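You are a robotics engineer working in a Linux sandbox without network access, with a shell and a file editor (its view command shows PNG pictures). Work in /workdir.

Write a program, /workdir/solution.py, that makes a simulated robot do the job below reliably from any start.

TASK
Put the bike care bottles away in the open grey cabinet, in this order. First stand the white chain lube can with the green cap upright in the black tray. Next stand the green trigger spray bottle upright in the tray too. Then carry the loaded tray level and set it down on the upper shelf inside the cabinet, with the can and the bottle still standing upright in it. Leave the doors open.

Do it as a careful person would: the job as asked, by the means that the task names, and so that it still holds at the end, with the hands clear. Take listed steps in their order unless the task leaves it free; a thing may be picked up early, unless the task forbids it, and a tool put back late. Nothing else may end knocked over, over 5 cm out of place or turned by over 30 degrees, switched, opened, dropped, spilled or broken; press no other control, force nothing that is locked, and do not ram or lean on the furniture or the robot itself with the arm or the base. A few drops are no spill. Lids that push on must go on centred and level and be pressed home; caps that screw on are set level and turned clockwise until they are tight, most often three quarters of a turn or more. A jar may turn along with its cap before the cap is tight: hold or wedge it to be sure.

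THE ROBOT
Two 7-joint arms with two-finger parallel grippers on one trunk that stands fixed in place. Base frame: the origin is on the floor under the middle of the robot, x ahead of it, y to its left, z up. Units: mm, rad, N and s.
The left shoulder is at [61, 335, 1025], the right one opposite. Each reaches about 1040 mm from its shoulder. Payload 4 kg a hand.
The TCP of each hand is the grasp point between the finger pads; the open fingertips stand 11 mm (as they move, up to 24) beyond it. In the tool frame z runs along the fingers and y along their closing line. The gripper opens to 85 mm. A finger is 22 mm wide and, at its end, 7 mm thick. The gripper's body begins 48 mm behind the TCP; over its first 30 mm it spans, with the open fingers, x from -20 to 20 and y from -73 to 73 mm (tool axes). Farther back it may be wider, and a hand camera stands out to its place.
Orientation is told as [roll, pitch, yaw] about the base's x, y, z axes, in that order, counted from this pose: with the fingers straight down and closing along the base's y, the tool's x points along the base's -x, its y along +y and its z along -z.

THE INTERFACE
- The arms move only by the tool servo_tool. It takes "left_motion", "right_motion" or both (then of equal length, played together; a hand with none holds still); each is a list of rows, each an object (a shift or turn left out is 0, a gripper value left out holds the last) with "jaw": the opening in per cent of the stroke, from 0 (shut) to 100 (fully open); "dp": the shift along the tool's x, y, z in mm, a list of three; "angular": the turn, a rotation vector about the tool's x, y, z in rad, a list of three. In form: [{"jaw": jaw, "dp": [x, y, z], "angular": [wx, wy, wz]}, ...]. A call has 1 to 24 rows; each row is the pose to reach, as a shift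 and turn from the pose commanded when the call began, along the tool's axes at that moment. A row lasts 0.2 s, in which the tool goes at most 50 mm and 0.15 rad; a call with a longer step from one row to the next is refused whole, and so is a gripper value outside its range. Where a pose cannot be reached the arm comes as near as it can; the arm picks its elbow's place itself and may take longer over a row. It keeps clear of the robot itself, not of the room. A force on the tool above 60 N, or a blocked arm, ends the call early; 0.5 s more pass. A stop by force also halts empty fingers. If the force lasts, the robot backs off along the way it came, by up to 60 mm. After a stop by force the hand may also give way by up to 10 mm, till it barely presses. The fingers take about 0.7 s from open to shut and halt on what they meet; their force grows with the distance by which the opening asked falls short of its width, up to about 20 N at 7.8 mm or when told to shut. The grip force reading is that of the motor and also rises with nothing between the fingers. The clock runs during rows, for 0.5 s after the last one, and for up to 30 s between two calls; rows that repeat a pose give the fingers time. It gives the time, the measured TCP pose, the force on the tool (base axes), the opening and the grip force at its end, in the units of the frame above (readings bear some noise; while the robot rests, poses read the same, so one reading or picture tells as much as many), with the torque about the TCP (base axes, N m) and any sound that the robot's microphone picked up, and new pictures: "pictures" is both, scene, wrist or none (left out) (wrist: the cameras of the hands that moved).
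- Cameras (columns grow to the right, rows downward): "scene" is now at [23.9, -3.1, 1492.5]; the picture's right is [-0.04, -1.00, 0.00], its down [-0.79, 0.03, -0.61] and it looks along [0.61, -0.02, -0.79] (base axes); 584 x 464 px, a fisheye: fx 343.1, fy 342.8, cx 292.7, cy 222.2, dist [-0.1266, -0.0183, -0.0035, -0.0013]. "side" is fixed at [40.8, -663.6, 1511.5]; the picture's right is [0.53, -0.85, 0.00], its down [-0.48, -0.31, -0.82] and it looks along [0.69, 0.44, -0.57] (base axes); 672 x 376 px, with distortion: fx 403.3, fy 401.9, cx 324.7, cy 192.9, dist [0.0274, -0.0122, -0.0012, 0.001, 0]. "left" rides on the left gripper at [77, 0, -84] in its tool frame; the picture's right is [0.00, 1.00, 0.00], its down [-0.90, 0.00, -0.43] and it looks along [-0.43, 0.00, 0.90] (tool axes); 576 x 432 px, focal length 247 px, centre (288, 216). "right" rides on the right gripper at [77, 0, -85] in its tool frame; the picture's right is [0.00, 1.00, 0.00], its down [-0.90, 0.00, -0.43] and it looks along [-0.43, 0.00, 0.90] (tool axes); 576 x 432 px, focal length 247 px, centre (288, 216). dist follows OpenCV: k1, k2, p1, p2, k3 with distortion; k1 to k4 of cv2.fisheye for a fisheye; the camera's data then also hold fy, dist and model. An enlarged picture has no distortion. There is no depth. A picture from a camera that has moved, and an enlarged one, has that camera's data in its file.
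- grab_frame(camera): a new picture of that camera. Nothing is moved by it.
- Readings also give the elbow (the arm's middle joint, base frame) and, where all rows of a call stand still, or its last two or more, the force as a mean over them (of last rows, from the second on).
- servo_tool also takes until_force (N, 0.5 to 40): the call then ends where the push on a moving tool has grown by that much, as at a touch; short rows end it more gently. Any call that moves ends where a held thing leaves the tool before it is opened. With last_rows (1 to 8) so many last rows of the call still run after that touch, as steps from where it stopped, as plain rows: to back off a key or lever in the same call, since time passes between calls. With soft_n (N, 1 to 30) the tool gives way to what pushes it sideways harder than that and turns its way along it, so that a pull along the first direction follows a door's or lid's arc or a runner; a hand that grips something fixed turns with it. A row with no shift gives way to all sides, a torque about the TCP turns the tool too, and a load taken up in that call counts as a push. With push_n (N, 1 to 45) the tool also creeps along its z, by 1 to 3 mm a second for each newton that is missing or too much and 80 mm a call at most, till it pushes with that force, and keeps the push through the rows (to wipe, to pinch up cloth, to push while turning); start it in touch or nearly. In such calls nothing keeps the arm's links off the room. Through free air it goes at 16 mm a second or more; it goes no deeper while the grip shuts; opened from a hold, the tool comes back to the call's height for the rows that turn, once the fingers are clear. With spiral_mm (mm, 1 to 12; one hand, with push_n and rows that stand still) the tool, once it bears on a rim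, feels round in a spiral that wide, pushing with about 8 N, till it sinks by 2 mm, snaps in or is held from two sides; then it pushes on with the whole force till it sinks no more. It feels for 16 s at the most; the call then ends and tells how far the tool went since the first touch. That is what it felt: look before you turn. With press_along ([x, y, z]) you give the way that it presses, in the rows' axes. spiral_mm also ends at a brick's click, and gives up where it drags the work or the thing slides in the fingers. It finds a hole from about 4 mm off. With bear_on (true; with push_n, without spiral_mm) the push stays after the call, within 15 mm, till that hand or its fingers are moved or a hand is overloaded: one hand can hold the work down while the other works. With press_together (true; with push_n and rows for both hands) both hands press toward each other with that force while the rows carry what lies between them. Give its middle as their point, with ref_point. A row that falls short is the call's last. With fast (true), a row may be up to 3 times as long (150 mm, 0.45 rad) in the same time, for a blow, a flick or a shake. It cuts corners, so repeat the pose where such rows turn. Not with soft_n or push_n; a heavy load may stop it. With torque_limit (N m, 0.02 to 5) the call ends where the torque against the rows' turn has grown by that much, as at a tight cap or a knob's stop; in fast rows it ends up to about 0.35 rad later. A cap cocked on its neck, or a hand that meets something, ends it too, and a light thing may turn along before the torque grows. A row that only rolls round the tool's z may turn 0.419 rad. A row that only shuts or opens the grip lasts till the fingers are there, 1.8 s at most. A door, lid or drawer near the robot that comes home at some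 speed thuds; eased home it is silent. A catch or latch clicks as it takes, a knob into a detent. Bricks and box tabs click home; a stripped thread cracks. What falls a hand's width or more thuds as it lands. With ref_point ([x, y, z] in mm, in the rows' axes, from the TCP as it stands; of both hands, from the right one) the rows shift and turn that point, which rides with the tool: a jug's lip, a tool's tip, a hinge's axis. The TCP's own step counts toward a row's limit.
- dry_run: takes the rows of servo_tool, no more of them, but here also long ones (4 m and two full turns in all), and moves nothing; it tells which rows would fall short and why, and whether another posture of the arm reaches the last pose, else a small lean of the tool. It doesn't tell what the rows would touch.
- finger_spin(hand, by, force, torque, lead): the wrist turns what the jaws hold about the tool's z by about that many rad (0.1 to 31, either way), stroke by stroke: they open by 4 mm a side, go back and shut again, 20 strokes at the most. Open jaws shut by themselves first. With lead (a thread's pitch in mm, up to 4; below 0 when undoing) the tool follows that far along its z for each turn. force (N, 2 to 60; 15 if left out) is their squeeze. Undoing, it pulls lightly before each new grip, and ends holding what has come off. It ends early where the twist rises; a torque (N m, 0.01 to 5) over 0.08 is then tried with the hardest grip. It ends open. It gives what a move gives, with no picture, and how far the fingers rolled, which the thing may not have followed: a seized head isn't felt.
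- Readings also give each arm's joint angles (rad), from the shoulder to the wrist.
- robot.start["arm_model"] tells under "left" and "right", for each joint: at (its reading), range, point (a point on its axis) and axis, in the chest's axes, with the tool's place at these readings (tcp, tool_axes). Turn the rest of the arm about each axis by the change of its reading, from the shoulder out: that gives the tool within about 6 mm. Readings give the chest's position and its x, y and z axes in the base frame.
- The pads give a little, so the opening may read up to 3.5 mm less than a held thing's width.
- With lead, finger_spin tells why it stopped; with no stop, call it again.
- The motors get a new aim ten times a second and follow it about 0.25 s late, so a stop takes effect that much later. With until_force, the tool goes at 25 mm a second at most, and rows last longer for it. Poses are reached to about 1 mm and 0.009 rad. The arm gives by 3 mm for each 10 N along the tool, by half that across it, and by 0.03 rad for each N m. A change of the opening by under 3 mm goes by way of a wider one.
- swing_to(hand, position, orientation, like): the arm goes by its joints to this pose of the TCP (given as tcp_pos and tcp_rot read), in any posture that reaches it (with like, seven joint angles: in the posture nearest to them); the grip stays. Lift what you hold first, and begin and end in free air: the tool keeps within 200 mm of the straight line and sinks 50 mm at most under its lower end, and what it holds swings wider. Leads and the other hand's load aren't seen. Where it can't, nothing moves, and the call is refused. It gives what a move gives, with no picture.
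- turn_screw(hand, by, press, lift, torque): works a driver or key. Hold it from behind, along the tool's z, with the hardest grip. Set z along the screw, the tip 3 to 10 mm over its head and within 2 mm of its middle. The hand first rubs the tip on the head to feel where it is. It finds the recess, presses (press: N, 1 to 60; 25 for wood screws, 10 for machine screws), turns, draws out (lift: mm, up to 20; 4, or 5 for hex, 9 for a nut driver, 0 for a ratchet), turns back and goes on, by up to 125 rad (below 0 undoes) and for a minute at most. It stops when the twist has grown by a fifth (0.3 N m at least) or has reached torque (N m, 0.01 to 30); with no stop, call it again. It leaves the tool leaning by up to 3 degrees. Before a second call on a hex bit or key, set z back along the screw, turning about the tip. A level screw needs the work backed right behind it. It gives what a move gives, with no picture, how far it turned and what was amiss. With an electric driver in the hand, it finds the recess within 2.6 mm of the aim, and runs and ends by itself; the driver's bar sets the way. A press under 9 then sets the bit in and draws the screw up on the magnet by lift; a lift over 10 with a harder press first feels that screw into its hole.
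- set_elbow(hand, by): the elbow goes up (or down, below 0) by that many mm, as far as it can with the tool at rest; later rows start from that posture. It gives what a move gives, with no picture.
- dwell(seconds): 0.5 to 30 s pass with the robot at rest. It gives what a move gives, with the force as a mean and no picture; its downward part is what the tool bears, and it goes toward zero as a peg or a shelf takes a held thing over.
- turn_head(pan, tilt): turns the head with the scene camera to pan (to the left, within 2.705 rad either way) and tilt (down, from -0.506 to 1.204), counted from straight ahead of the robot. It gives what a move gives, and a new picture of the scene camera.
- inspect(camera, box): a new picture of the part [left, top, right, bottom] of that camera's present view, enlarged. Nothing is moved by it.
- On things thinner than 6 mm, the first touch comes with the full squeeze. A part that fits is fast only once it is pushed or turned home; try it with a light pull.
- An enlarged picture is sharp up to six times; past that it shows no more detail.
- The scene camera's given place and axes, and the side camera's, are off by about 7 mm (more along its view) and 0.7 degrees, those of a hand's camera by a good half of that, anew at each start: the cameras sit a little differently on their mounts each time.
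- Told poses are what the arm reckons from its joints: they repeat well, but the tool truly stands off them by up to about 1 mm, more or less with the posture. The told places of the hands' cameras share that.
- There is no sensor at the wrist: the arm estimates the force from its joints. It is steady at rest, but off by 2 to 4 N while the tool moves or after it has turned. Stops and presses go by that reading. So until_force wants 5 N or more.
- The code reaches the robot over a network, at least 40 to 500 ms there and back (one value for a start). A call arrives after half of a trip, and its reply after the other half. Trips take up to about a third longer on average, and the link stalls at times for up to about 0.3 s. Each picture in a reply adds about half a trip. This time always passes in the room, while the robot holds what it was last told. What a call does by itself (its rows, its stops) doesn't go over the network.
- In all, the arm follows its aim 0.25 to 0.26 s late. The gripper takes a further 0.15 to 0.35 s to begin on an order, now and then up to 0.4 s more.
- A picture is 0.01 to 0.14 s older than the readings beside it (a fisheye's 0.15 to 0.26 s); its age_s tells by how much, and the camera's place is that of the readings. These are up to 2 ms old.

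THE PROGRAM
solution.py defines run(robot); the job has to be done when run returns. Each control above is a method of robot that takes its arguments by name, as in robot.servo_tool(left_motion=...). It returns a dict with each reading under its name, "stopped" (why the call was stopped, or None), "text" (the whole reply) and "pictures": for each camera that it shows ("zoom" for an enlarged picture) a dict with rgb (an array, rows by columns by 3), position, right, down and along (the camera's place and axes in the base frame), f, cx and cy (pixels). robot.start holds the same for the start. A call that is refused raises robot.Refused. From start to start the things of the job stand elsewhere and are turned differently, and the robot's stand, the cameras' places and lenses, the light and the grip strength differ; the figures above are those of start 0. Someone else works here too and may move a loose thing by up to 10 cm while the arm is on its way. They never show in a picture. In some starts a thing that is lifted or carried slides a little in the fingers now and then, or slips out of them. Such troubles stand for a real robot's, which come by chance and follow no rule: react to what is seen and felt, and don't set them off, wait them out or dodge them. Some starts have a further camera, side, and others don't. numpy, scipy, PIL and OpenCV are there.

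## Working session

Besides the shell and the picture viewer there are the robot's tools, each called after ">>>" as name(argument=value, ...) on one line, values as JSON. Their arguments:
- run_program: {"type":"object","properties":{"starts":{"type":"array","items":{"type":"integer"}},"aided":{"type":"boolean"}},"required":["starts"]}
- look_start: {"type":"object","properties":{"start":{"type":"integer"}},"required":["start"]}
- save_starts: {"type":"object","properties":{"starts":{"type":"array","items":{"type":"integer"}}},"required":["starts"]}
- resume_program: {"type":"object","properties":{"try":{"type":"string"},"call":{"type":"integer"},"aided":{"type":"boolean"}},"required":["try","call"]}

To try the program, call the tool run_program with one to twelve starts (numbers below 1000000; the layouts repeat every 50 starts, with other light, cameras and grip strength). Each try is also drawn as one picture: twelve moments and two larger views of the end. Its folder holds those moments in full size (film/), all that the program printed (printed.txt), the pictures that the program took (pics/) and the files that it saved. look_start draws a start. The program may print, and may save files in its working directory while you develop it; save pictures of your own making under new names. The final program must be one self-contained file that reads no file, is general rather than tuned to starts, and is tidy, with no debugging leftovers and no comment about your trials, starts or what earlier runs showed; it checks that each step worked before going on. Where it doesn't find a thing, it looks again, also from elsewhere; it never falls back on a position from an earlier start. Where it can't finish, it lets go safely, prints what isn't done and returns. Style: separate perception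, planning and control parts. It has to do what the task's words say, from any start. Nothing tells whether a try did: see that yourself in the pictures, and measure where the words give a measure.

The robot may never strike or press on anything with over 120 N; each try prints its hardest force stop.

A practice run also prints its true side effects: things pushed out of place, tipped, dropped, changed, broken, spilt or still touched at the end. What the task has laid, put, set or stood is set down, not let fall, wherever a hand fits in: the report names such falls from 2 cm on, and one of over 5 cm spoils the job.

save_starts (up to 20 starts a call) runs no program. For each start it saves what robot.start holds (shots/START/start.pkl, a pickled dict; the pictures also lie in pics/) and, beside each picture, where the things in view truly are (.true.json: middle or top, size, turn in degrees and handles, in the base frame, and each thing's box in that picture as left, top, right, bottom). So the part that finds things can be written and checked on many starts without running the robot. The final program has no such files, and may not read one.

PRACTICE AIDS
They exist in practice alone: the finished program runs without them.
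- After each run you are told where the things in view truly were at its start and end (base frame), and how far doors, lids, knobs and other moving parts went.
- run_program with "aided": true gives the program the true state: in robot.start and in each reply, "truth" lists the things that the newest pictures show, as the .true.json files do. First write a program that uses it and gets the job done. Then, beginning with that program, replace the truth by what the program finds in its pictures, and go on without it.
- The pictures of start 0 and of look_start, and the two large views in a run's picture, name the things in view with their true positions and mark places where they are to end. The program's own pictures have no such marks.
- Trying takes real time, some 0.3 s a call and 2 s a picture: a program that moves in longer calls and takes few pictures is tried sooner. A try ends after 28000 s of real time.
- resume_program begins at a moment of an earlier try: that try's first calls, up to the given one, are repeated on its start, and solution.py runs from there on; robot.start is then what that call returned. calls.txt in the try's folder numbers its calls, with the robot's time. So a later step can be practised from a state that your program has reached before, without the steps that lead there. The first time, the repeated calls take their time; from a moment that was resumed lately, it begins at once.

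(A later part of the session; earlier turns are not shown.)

```bash
cd /workdir && cat src/a_head.py src/e_job.py
```

```text
"""Stand the lube can and the spray bottle in the tray, then carry the tray to the upper shelf.

The empty tray is first set lengthwise near the front of the cabinet's top. The can goes into its
far half and the bottle into its near half, and both hands pinch its long walls for the carry.

Parts: shapes, perception, planning, control, job. Units are mm, rad and N; a pose is a 4 x 4
matrix in the base frame, and most geometry works on whole stacks of poses at once.
"""
import itertools
from collections import namedtuple

import cv2
import numpy as np
from scipy.spatial.transform import Rotation

# ======================================================================================
# Geometry and the shapes of things
# ======================================================================================

SIDES = ("left", "right")
DEG = np.pi / 180
STROKE = 85.0
TOOL_DOWN = np.diag([-1.0, 1.0, -1.0])      # the tool's axes at orientation [0, 0, 0]

# Cabinet frame: on the floor under the middle of the top's front edge, x into the cabinet.
TOP_Z, TOP_THICK, TOP_DEPTH, TOP_HALF = 900.0, 19.0, 450.0, 375.0
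SHELF_Z, SHELF_FRONT, SHELF_HALF = 482.0, 32.0, 345.0
DOOR_HINGE, DOOR_WIDTH, DOOR_SPLAY, DOOR_Z = (-8.0, 345.0), 335.0, 15 * DEG, 878.0

# Frames of the loose things: the middle of the foot, z up. The tray's x runs along its long
# side; the bottle's x points the way of its nozzle.
TRAY_HALF, TRAY_HEIGHT, TRAY_FLOOR = (101.0, 86.0), 34.0, 4.0
TRAY_WALL, WALL_SLOPE = (92.0, 77.0), 7.5 * DEG       # where the walls are pinched, and their lean
CAN_RADIUS, CAN_HEIGHT, CAP_Z = 33.0, 176.0, 130.0
BOTTLE_HEIGHT = 225.0
WEIGHT = {"can": 4.0, "bottle": 5.5, "tray": 2.2}
FLOOR_HALF, CAN_SEAT = (88.0, 73.0), 47.0           # the tray's floor, and where the can goes on its x axis


class Failure(Exception):
    """The job cannot be taken any further."""


class Setback(Exception):
    """A step went wrong; the job goes on from what is seen next."""


def shift(x=0.0, y=0.0, z=0.0):
    x, y, z = np.broadcast_arrays(x, y, z)
    pose = np.tile(np.eye(4), x.shape + (1, 1))
    pose[..., :3, 3] = np.stack([x, y, z], -1)
    return pose


def turn(axis, angle):
    """Rotation about the axis 'x', 'y' or 'z'."""
    angle = np.asarray(angle, float)
    i, j = {"x": (1, 2), "y": (2, 0), "z": (0, 1)}[axis]
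    pose = np.tile(np.eye(4), angle.shape + (1, 1))
    pose[..., i, i] = pose[..., j, j] = np.cos(angle)
    pose[..., j, i], pose[..., i, j] = np.sin(angle), -np.sin(angle)
    return pose


def placed(x, y, z, yaw=0.0):
    return shift(x, y, z) @ turn("z", yaw)


def from_parts(position, rotation):
    pose = shift(*np.moveaxis(np.asarray(position, float), -1, 0))
    pose[..., :3, :3] = rotation
    return pose


def inverse(pose):
    return np.linalg.inv(pose)


def origin(pose):
    return pose[..., :3, 3]


def yaw_of(pose):
    return np.arctan2(pose[..., 1, 0], pose[..., 0, 0])


def tilt_of(pose):
    return np.arccos(np.clip(pose[..., 2, 2], -1, 1))


def wrapped(angle, period=2 * np.pi):
    return (angle + period / 2) % period - period / 2


def length(vector):
    return np.linalg.norm(vector, axis=-1)


def unit(vector):
    return vector / (length(vector)[..., None] + 1e-12)


def carried(pose, points):
    """Points (P, 3) of the pose's frame, in the outer frame."""
    return np.asarray(points, float) @ np.swapaxes(pose[..., :3, :3], -1, -2) + pose[..., None, :3, 3]


def rotation_vector(pose):
    rotations = Rotation.from_matrix(pose[..., :3, :3].reshape(-1, 3, 3))
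    return rotations.as_rotvec().reshape(pose.shape[:-2] + (3,))


def displacement(move, spin):
    """The pose that is shifted by move and turned by the rotation vector spin."""
    spin = np.asarray(spin, float)
    matrices = Rotation.from_rotvec(spin.reshape(-1, 3)).as_matrix()
    return from_parts(move, matrices.reshape(spin.shape[:-1] + (3, 3)))


def gap(a, b):
    """The distance and the angle between two poses."""
    step = inverse(a) @ b
    return length(origin(step)), length(rotation_vector(step))


def between(a, b, fractions):
    """Poses at these fractions of the straight way from a to b, along a new first axis."""
    step = inverse(a) @ b
    return a @ displacement(np.multiply.outer(fractions, origin(step)),
                            np.multiply.outer(fractions, rotation_vector(step)))


def raised(pose, height):
    return shift(0, 0, height) @ pose


def at_height(pose, height):
    return raised(pose, height - pose[..., 2, 3])


def pointing(azimuth, dip):
    """The tool's fingers toward an azimuth, dip below level, with its camera on top."""
    return turn("z", azimuth) @ turn("y", np.pi / 2 + np.asarray(dip)) @ turn("z", np.pi)


def grid(*axes):
    """Every combination of the values, as one flat array for each axis."""
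    return [a.ravel() for a in np.meshgrid(*axes, indexing="ij")]


def best_first(scores, count):
    return np.argsort(-scores, kind="stable")[:count]


def prism(frame, x, y, z, radius=0.0):
    """A box over these ranges of a frame, its upright edges rounded: (pose, half sizes, radius)."""
    ranges = np.array([x, y, z], float)
    return frame @ shift(*ranges.mean(1)), np.abs(ranges[:, 1] - ranges[:, 0]) / 2, radius


def door_frame(sign):
    """A door's hinge in the cabinet frame, x along the door; sign is +1 for the left one."""
    return placed(DOOR_HINGE[0], sign * DOOR_HINGE[1], 0, np.pi - sign * DOOR_SPLAY)


def furniture_prisms(cabinet):
    """The cabinet, the wall behind it and the room that the tool chest beside it takes up."""
    depth, width = (0, TOP_DEPTH), (-TOP_HALF, TOP_HALF)
    prisms = [prism(cabinet, depth, width, (TOP_Z - TOP_THICK, TOP_Z)),
              prism(cabinet, (SHELF_FRONT, TOP_DEPTH), width, (0, SHELF_Z)),
              prism(cabinet, (TOP_DEPTH + 15, 900), (-2000, 2000), (0, 2500)),
              prism(cabinet, (-50, TOP_DEPTH), (465, 1250), (0, 965)),
              prism(cabinet, (160, 345), (575, 765), (965, 1235))]
    for sign in (1, -1):
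        prisms.append(prism(cabinet, depth, (sign * (SHELF_HALF + 5), sign * TOP_HALF), (0, TOP_Z)))
        prisms.append(prism(cabinet @ door_frame(sign), (0, DOOR_WIDTH), (-12, 12), (0, DOOR_Z + 2)))
    return prisms


def thing_prisms(name, pose):
    if name == "tray":
        x, y = TRAY_HALF
        return [prism(pose, (-x, x), (-y, y), (0, TRAY_HEIGHT), 10)]
    if name == "can":
        span = (-CAN_RADIUS, CAN_RADIUS)
        return [prism(pose, span, span, (0, CAN_HEIGHT), CAN_RADIUS)]
    return [prism(pose, (-40, 40), (-26, 26), (0, 105), 24),
            prism(pose, (-29, 29), (-21, 21), (105, 135), 20),
            prism(pose, (-16, 48), (-16, 16), (135, 190), 14),
            prism(pose, (-41, 58), (-12, 12), (181, BOTTLE_HEIGHT))]


def thing_balls(name):
    """Balls (x, y, z, radius) that fill a thing, in its own frame."""
    if name == "tray":
        x, y = np.array(TRAY_HALF) - 15
        ring = [(u * x, v * y) for u in np.linspace(-1, 1, 7) for v in np.linspace(-1, 1, 6)
                if max(abs(u), abs(v)) == 1]
        return np.array([(u, v, 17, 17) for u, v in ring])
    if name == "can":
        return np.array([(0, 0, z, CAN_RADIUS) for z in (33, 70, 107, 144)])
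    return np.array([(x, 0, z, 26) for x in (-14, 14) for z in (26, 55, 82)]
                    + [(0, 0, 120, 23), (0, 0, 160, 17), (41, 0, 170, 12)]
                    + [(x, 0, 208, 17) for x in (-25, 0, 22, 44)], float)


def fingertip_reach(opening):
    """How far the fingertips stand beyond the TCP at an opening."""
    return 24 - 57 * (1 - np.sqrt(1 - ((opening / 2 - 5) / 57) ** 2))


def hand_balls(opening):
    """Balls (x, y, z, radius) that fill the gripper and its cameras, in the tool frame."""
    tip, half = fingertip_reach(opening), opening / 2
    knee = np.array([half + 19, tip - 48, 16])
    knuckle = np.array([53 + opening / 12, -68 - opening / 3, 15])
    finger = [(half + 6, tip - 11, 12), (half + 8, tip - 30, 14), knee, (knee + knuckle) / 2, knuckle]
    balls = [(0, sign * y, z, r) for y, z, r in finger for sign in (1, -1)]
    balls += [(0, 0, -70, 22), (0, 24, -86, 24), (0, -24, -86, 24), (0, 0, -122, 39),
              (84, 0, -103, 20), (55, 0, -115, 12), (-43, 0, -97, 17), (-43, 0, -116, 17)]
    balls += [(60, y, -159, 23) for y in (-28, 0, 28)]
    return np.array(balls, float)


class Arm:
    """Kinematics of one arm. Joint angles come in stacks (..., 7)."""

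    def __init__(self, start, side):
        model = start["arm_model"][side]
        chest = from_parts(start["chest position"], np.array(start["chest axes"]).T)
        self.reading = np.array(model["at"])
        self.low, self.high = np.array(model["range"]).T
        self.points = carried(chest, model["point"])
        self.axes = unit(np.array(model["axis"]) @ chest[:3, :3].T)
        tool_axes = Rotation.from_matrix(np.array(model["tool_axes"]).T).as_matrix()
        self.tool = chest @ from_parts(model["tcp"], tool_axes)
        self.twists = np.zeros((7, 4, 4))
        self.twists[:, :3, :3] = np.cross(np.eye(3), self.axes[:, None])
        self.twists[:, :3, 3] = np.cross(self.points, self.axes)
        self.upright, points, axes = self.forward(np.zeros(7))
        self.roll_signs = np.sign(axes[::2, 2])
        self.shoulder = np.append(points[0, :2], points[1, 2])
        self.upper, self.fore, self.hand = np.diff(np.append(points[1::2, 2], self.upright[2, 3]))

    def forward(self, joints):
        """The tool's pose, and a point on each joint's axis with its direction."""
        change = (np.asarray(joints) - self.reading)[..., None, None]
        frames = np.eye(4) + np.sin(change) * self.twists + (1 - np.cos(change)) * (self.twists @ self.twists)
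        for i in range(1, 7):
            frames[..., i, :, :] = frames[..., i - 1, :, :] @ frames[..., i, :, :]
        turns = frames[..., :3, :3]
        points = (turns @ self.points[..., None])[..., 0] + origin(frames)
        return frames[..., 6, :, :] @ self.tool, points, (turns @ self.axes[..., None])[..., 0]

    def track(self, joints, target, rounds):
        """The least change of the joints that meets the target, and whether it does."""
        for remaining in range(rounds, -1, -1):
            tool, points, axes = self.forward(joints)
            spin = np.cross(tool[..., :3, :3], target[..., :3, :3], axis=-2).sum(-1) / 2
            error = np.concatenate([(origin(target) - origin(tool)) / 300, spin], -1)
            if not remaining:
                return joints, length(error) < 0.005
            columns = np.concatenate([np.cross(axes, origin(tool)[..., None, :] - points) / 300, axes], -1)
            gram = np.swapaxes(columns, -1, -2) @ columns + 1e-3 * np.eye(6)
            step = (columns @ np.linalg.solve(gram, error[..., None]))[..., 0]
            joints = np.clip(joints + np.clip(step, -0.4, 0.4), self.low, self.high)

    def wrist_reach(self, tool):
        """The vector from the shoulder to the wrist."""
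        return origin(tool) - self.hand * tool[..., :3, 2] - self.shoulder

    def postures(self, targets, swivels=np.arange(-100, 101, 20) * DEG):
        """Postures for a stack of targets: the index of each one's target, and its joints."""
        reach = length(self.wrist_reach(targets))
        within = np.flatnonzero((reach > 200) & (reach < self.upper + self.fore - 3))
        index, swivel, flip = grid(within, swivels, [1, -1])
        wrist, reach = self.wrist_reach(targets)[index], reach[index, None]
        line = wrist / reach
        across = unit(np.cross(line, [0, 0, 1]))
        out = np.cos(swivel)[:, None] * np.cross(across, line) + np.sin(swivel)[:, None] * across
        along = (self.upper ** 2 - self.fore ** 2 + reach ** 2) / (2 * reach)
        elbow = along * line + np.sqrt(self.upper ** 2 - along ** 2) * out
        upper, fore = unit(elbow), unit(wrist - elbow)
        bend_axis = unit(np.cross(upper, fore))
        shoulder_turn = np.stack([np.cross(bend_axis, upper), bend_axis, upper], -1)
        fore_turn = np.stack([np.cross(bend_axis, fore), bend_axis, fore], -1)
        wrist_turn = np.swapaxes(fore_turn, 1, 2) @ targets[index, :3, :3] @ self.upright[:3, :3].T
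        joints = np.column_stack([*self.roll_pitch_roll(shoulder_turn, 1), np.arccos((upper * fore).sum(1)),
                                  *self.roll_pitch_roll(wrist_turn, flip)])
        joints[:, ::2] *= self.roll_signs
        keep = self.slack(joints) > 0
        joints, met = self.track(joints[keep], targets[index[keep]], 4)
        return index[keep][met], joints[met]

    @staticmethod
    def roll_pitch_roll(matrix, sign):
        """Angles about z, y and z that make up the rotation, the middle one with this sign."""
        return (np.arctan2(sign * matrix[:, 1, 2], sign * matrix[:, 0, 2]),
                sign * np.arccos(np.clip(matrix[:, 2, 2], -1, 1)),
                np.arctan2(sign * matrix[:, 2, 1], -sign * matrix[:, 2, 0]))

    def slack(self, joints):
        """How far the posture is from the nearest joint limit, or from a stretched elbow."""
        room = np.minimum(joints - self.low, self.high - joints).min(-1)
        return np.minimum(room, joints[..., 3] - 0.22)

    def shoulder_torque(self, joints, load):
        """The torque (N m) with which the shoulder holds up the arm and a load in the hand."""
        tool, points, axes = self.forward(joints)
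        weights = ((19.4, points[..., 3, :]), (19.9, points[..., 5, :]), (10.4 + load, origin(tool)))
        moment = sum(weight * (place - self.shoulder) for weight, place in weights)
        return np.abs(np.cross(moment, axes[..., 1, :])[..., 2]) / 1000

    def balls(self, joints, opening):
        """Centres and radii of balls that fill the arm, from the upper arm out to the hand."""
        tool, points, _ = self.forward(joints)
        weights = np.zeros((len(LINK_BALLS), 7))
        for row, (joint, fraction, _) in zip(weights, LINK_BALLS):
            row[joint], row[min(joint + 2, 6)] = 1 - fraction, fraction
        hand = hand_balls(opening)
        return (np.concatenate([weights @ points, carried(tool, hand[:, :3])], -2),
                np.concatenate([[radius for _, _, radius in LINK_BALLS], hand[:, 3]]))


# Balls along the links: the joint that a link starts at, the fraction of its length, the radius.
LINK_BALLS = ([(1, f, 50) for f in (0.2, 0.35, 0.5, 0.65, 0.8)] + [(1, 0.92, 58), (3, 0.0, 60)]
              + [(3, f, r) for f, r in ((0.17, 54), (0.34, 46), (0.5, 42), (0.66, 42), (0.83, 48))]
              + [(5, f, r) for f, r in ((0.0, 52), (0.22, 46), (0.45, 41), (0.68, 40), (0.9, 40))])
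UPPER_ARM_BALLS, FINGER_BALLS = 7, 10

# ======================================================================================
# The job
# ======================================================================================

MAX_STEPS, MAX_TRIES = 14, 6
TEST_LIFT = 28.0
HELD_WIDTH = {"can": (58, 71), "bottle": (42, 76), "tray": (1.2, 15)}
HIGHEST_HOLD = {"can": 116.0, "bottle": 98.0, "tray": 43.0}     # the TCP's height on a thing that has slid


def shifted(before, after):
    distance, spin = gap(before, after)
    return distance > 14 or spin > 12 * DEG


class Job:
    """Looks, takes the next step that is due, and looks again, until all is done."""

    def __init__(self, robot):
        self.driver = Driver(robot)
        self.sight = Sight(self.driver)
        self.things = self.sight.things
        self.place = None               # where the tray is to be loaded
        self.parked = set()
        self.held, self.holds = None, {}        # the thing in hand, and each holding tool's pose in its frame
        self.picks, self.failed = [], []

    def planner(self):
        return Planner(self.driver.arms, {side: self.driver.joints(side) for side in SIDES},
                       {side: self.driver.opening(side) for side in SIDES},
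                       dict(self.things), self.sight.clutter, self.failed)

    # ---- how things stand

    def there(self, *names):
        return all(name in self.things and not self.sight.misses(name) for name in names)

    def in_tray(self, name):
        """Whether a thing stands upright on the tray's floor."""
        if not self.there(name, "tray"):
            return False
        local = inverse(self.things["tray"]) @ self.things[name]
        return tilt_of(local) < 9 * DEG and (np.abs(origin(local) - [0, 0, TRAY_FLOOR]) < [66, 54, 12]).all()

    def seated(self, name):
        """Whether it also leaves room there for the other thing and for the hands."""
        local = inverse(self.things["tray"]) @ self.things[name]
        x, y, _ = origin(local)
        if name == "can":
            return self.in_tray(name) and x > CAN_SEAT - 9 and abs(y) < 20
        return self.in_tray(name) and x < -20 and abs(y) < 7.5 and abs(wrapped(yaw_of(local), np.pi)) < 20 * DEG

    def tray_in_place(self):
        if self.place is None:
            return False
        step = inverse(self.place) @ self.things["tray"]
        return length(origin(step)) < 14 and abs(wrapped(yaw_of(step), np.pi)) < 6 * DEG

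    def shelved(self):
        if "tray" not in self.things:
            return False
        x, y, z = origin(inverse(self.things["cabinet"]) @ self.things["tray"])
        return x > SHELF_FRONT + 60 and abs(y) < SHELF_HALF and abs(z - SHELF_Z) < 15

    def undone(self):
        steps = [(self.in_tray("can"), "the can is not seen standing in the tray"),
                 (self.in_tray("bottle"), "the bottle is not seen standing in the tray"),
                 (self.shelved() and self.there("tray"), "the tray is not seen on the shelf")]
        return [words for done, words in steps if not done]

    # ---- the steps

    def do(self):
        self.sight.find_cabinet()
        self.sight.look()
        for _ in range(MAX_STEPS):
            self.picks = []
            try:
                self.survey()
                self.next_step()
            except Setback as setback:
                print(f"Setback: {setback}.")
                self.failed.append(self.picks)
                self.let_go()
            if self.shelved():
                return self.withdraw()
        raise Failure("too many steps went wrong")

    def next_step(self):
        tray_empty = not (self.in_tray("can") or self.in_tray("bottle"))
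        if tray_empty and not self.tray_in_place():
            self.place = self.planner().loading_place()
            if self.place is None:
                raise Failure("there is no place at which the tray can be loaded")
            if not self.tray_in_place():
                return self.move("tray", lambda: either_way(self.place))
        for name in ("can", "bottle"):
            if not self.seated(name):
                return self.move(name, lambda: self.planner().seats(name))
        self.carry_tray()

    def survey(self):
        """Take the hands out of the way and find every thing, from other places if need be."""
        for attempt in range(3):
            for side in SIDES:
                self.park(side, elsewhere=attempt > 0)
            self.sight.look()
            unseen = [name for name in WEIGHT if not self.sight.sees(name)]
            if not unseen:
                if abs(yaw_of(inverse(self.things["cabinet"]) @ self.things["tray"])) > np.pi / 2:
                    self.things["tray"] = self.things["tray"] @ turn("z", np.pi)
                return self.sight.find_clutter()
            self.parked.clear()
        raise Failure(f"the {' and the '.join(unseen)} cannot be found standing on the cabinet")

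    def park(self, side, elsewhere):
        if side in self.parked:
            return
        self.step_back(side)
        self.set_opening(side, STROKE)
        way = self.planner().way_to_lookout(side, elsewhere)
        if way is None:
            raise Setback(f"the {side} hand has no clear way back")
        self.driver.swing(side, way)
        self.parked.add(side)

    def step_back(self, side):
        clear = self.planner().retreat(side)
        if clear is not None and gap(self.driver.pose(side), clear)[0] > 10:
            self.driver.glide({side: [clear]}, STEADY)

    def set_opening(self, side, opening):
        if abs(self.driver.opening(side) - opening) > 1.5:
            self.driver.set_jaws({side: opening})

    def travel(self, pick, opening):
        """Swing a hand to its pick's standoff. False if something has been moved meanwhile."""
        side, before = pick.side, dict(self.things)
        self.picks.append(pick)
        self.parked.discard(side)
        self.set_opening(side, opening)
        way = self.planner().transit(side, pick.joints)
        if way is None:
            raise Setback(f"the {side} hand has no clear way there")
        for leg in self.planner().legs(side, way):
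            self.driver.swing(side, leg)
            self.sight.look()
            moved = [name for name in WEIGHT if shifted(before[name], self.things[name]) or not self.there(name)]
            if moved:
                print(f"The {' and the '.join(moved)} is no longer where it was; planning anew.")
                return False
        return True

    # ---- holding things

    def grip(self, name, sides):
        self.driver.set_jaws(dict.fromkeys(sides, 0.0))
        if not self.gripping(name, sides):
            raise Setback(f"the fingers missed the {name}")
        self.held = name
        self.holds = {side: inverse(self.things[name]) @ self.driver.pose(side) for side in sides}

    def gripping(self, name, sides):
        narrowest, widest = HELD_WIDTH[name]
        return all(narrowest < self.driver.opening(side) < widest for side in sides)

    def convey(self, poses, pace, until_force=None):
        """Take the held thing through these poses. Tells whether a force stopped it."""
        try:
            return self.driver.glide({side: poses @ hold for side, hold in self.holds.items()}, pace, until_force)
        finally:
            side = next(iter(self.holds))
            step = self.driver.pose(side) @ inverse(self.holds[side]) @ inverse(self.things[self.held])
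            self.things.update({name: step @ self.things[name] for name in self.aloft()})

    def aloft(self):
        """The things that move with the hands."""
        return list(WEIGHT) if len(self.holds) == 2 else [self.held]

    def check_hold(self):
        """See how the held thing sits in the fingers now. Returns how far it has slid down since the last check."""
        expected = self.things[self.held][2, 3]
        self.sight.look(self.aloft())
        if not self.there(self.held):
            raise Setback(f"the {self.held} is not seen in the hand")
        self.holds = {side: inverse(self.things[self.held]) @ self.driver.pose(side) for side in self.holds}
        return expected - self.things[self.held][2, 3]

    def touch_down(self, ground):
        """Lower the held thing till it bears on a ground at about this height. Tells whether it does."""
        pose = self.things[self.held]
        return self.convey(at_height(pose, min(pose[2, 3], ground) - 12)[None], CREEP, TOUCH_FORCE)

    def open_hands(self, opening):
        self.driver.set_jaws(dict.fromkeys(self.holds, opening))
        self.held, self.holds = None, {}

    def take(self, name, picks, grips, lift):
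        """Grip a thing and lift it a little, once more if it slides in the fingers."""
        sides = [pick.side for pick in picks]
        self.driver.glide({pick.side: [backed(self.things[name] @ pick.grip, grips.standoff)] for pick in picks}, STEADY)
        facing = {side: self.driver.pose(side)[:3, :3] for side in sides}
        for _ in range(MAX_TRIES):
            ground = self.things[name][2, 3]
            self.driver.glide({pick.side: [from_parts(origin(self.things[name] @ pick.grip), facing[pick.side])]
                               for pick in picks}, GENTLE)
            self.grip(name, sides)
            self.convey(raised(self.things[name], lift)[None], GENTLE)
            if self.check_hold() < (5 if name == "tray" else 10) and self.gripping(name, sides):
                return
            print(f"The {name} slid in the fingers; gripping it again.")
            self.touch_down(ground)
            self.open_hands(grips.opening)
            self.sight.look()
        raise Setback(f"the {name} keeps sliding in the fingers")

    def release(self, grips):
        sides = list(self.holds)
        self.open_hands(grips.opening)
        self.driver.glide({side: [backed(self.driver.pose(side), grips.standoff)] for side in sides}, GENTLE)

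    def let_go(self):
        """Set down whatever is still held at a free spot, and open the hands."""
        if self.held and self.gripping(self.held, self.holds):
            if self.things[self.held][2, 3] > TOP_Z + 10:
                self.convey(self.planner().spot_nearby(self.held)[None], GENTLE)
            if not self.touch_down(TOP_Z if self.things[self.held][2, 3] > TOP_Z - 20 else SHELF_Z):
                raise Failure(f"the {self.held} cannot be set down")
        self.held, self.holds = None, {}
        for side in set(SIDES) - self.parked:
            self.set_opening(side, STROKE if self.driver.opening(side) > 40 else TRAY_OPENING)
        self.sight.look()

    # ---- one thing in one hand

    def move(self, name, goals):
        """Pick a thing up and stand it at one of the poses that goals() gives."""
        plan = self.planner().transfer(name, goals())
        if not plan:
            raise Setback(f"no grip is found by which to move the {name}")
        pick, grips = plan[0], GRIPS[name]
        if not self.travel(pick, grips.opening):
            return
        self.take(name, [pick], grips, min(TEST_LIFT, LIFT[name]))
        ground = goals()[0, 2, 3]
        for _ in range(MAX_TRIES):
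            self.bring(name, pick.side, goals)
            self.touch_down(ground)
            self.check_hold()
            if self.things[name][2, 3] < ground + 7 and tilt_of(self.things[name]) < 8 * DEG:
                return self.release(grips)
        raise Setback(f"the {name} does not come to stand")

    def bring(self, name, side, goals):
        """Take the held thing to above its goal, checking the hold before the tray's rim and at the end."""
        for _ in range(MAX_TRIES):
            route = self.planner().onward(side, name, self.holds[side], goals())
            if not route:
                raise Setback(f"there is no way on with the {name}")
            distance, spin = gap(self.things[name], route.poses[-2])
            if distance < 2.5 and spin < 2.5 * DEG:
                return
            self.convey(self.planner().up_to_rim(name, sampled(route.poses[:-1], 15.0)), STEADY)
            self.check_hold()
            if origin(self.holds[side])[2] > HIGHEST_HOLD[name] or not self.gripping(name, [side]):
                if length((origin(self.things[name]) - origin(route.poses[-1]))[:2]) < 8:
                    return
                raise Setback(f"the {name} is slipping out of the fingers")

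    # ---- the loaded tray in both hands

    def carry_tray(self):
        carry = self.planner().carry()
        if not carry:
            raise Setback("no way is found for the tray")
        if not all(self.travel(pick, TRAY_OPENING) for pick in carry.picks.values()):
            return
        grips = carry_grips("left", 0.0)
        self.take("tray", list(carry.picks.values()), grips, CARRY_LIFT)
        start = self.things["tray"]
        level = placed(*origin(start), yaw_of(start))
        self.holds = {side: inverse(level) @ self.driver.pose(side) for side in SIDES}
        self.things["tray"] = level
        trays = sampled([at_height(level, TOP_Z + CARRY_LIFT), *carry.route.poses[2:-1]])
        try:
            self.convey(trays, STEADY)
        except Setback:
            reached = gap(self.things["tray"], trays)[0].argmin()
            self.convey(trays[max(reached - 1, 0)::-1], STEADY)
            raise
        if not self.touch_down(SHELF_Z):
            raise Setback("the tray does not come to bear on the shelf")
        self.release(grips)

    def withdraw(self):
        """Take both hands away from the tray, and see that all stands as it should."""
        self.sight.look()
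        for side in SIDES:
            self.step_back(side)
        self.sight.look()


def run(robot):
    job = Job(robot)
    try:
        job.do()
    except (Failure, Setback) as reason:
        print(f"Stopping: {reason}.")
    undone = job.undone()
    print(f"Not done: {'; '.join(undone)}." if undone else "The loaded tray stands on the upper shelf.")
```

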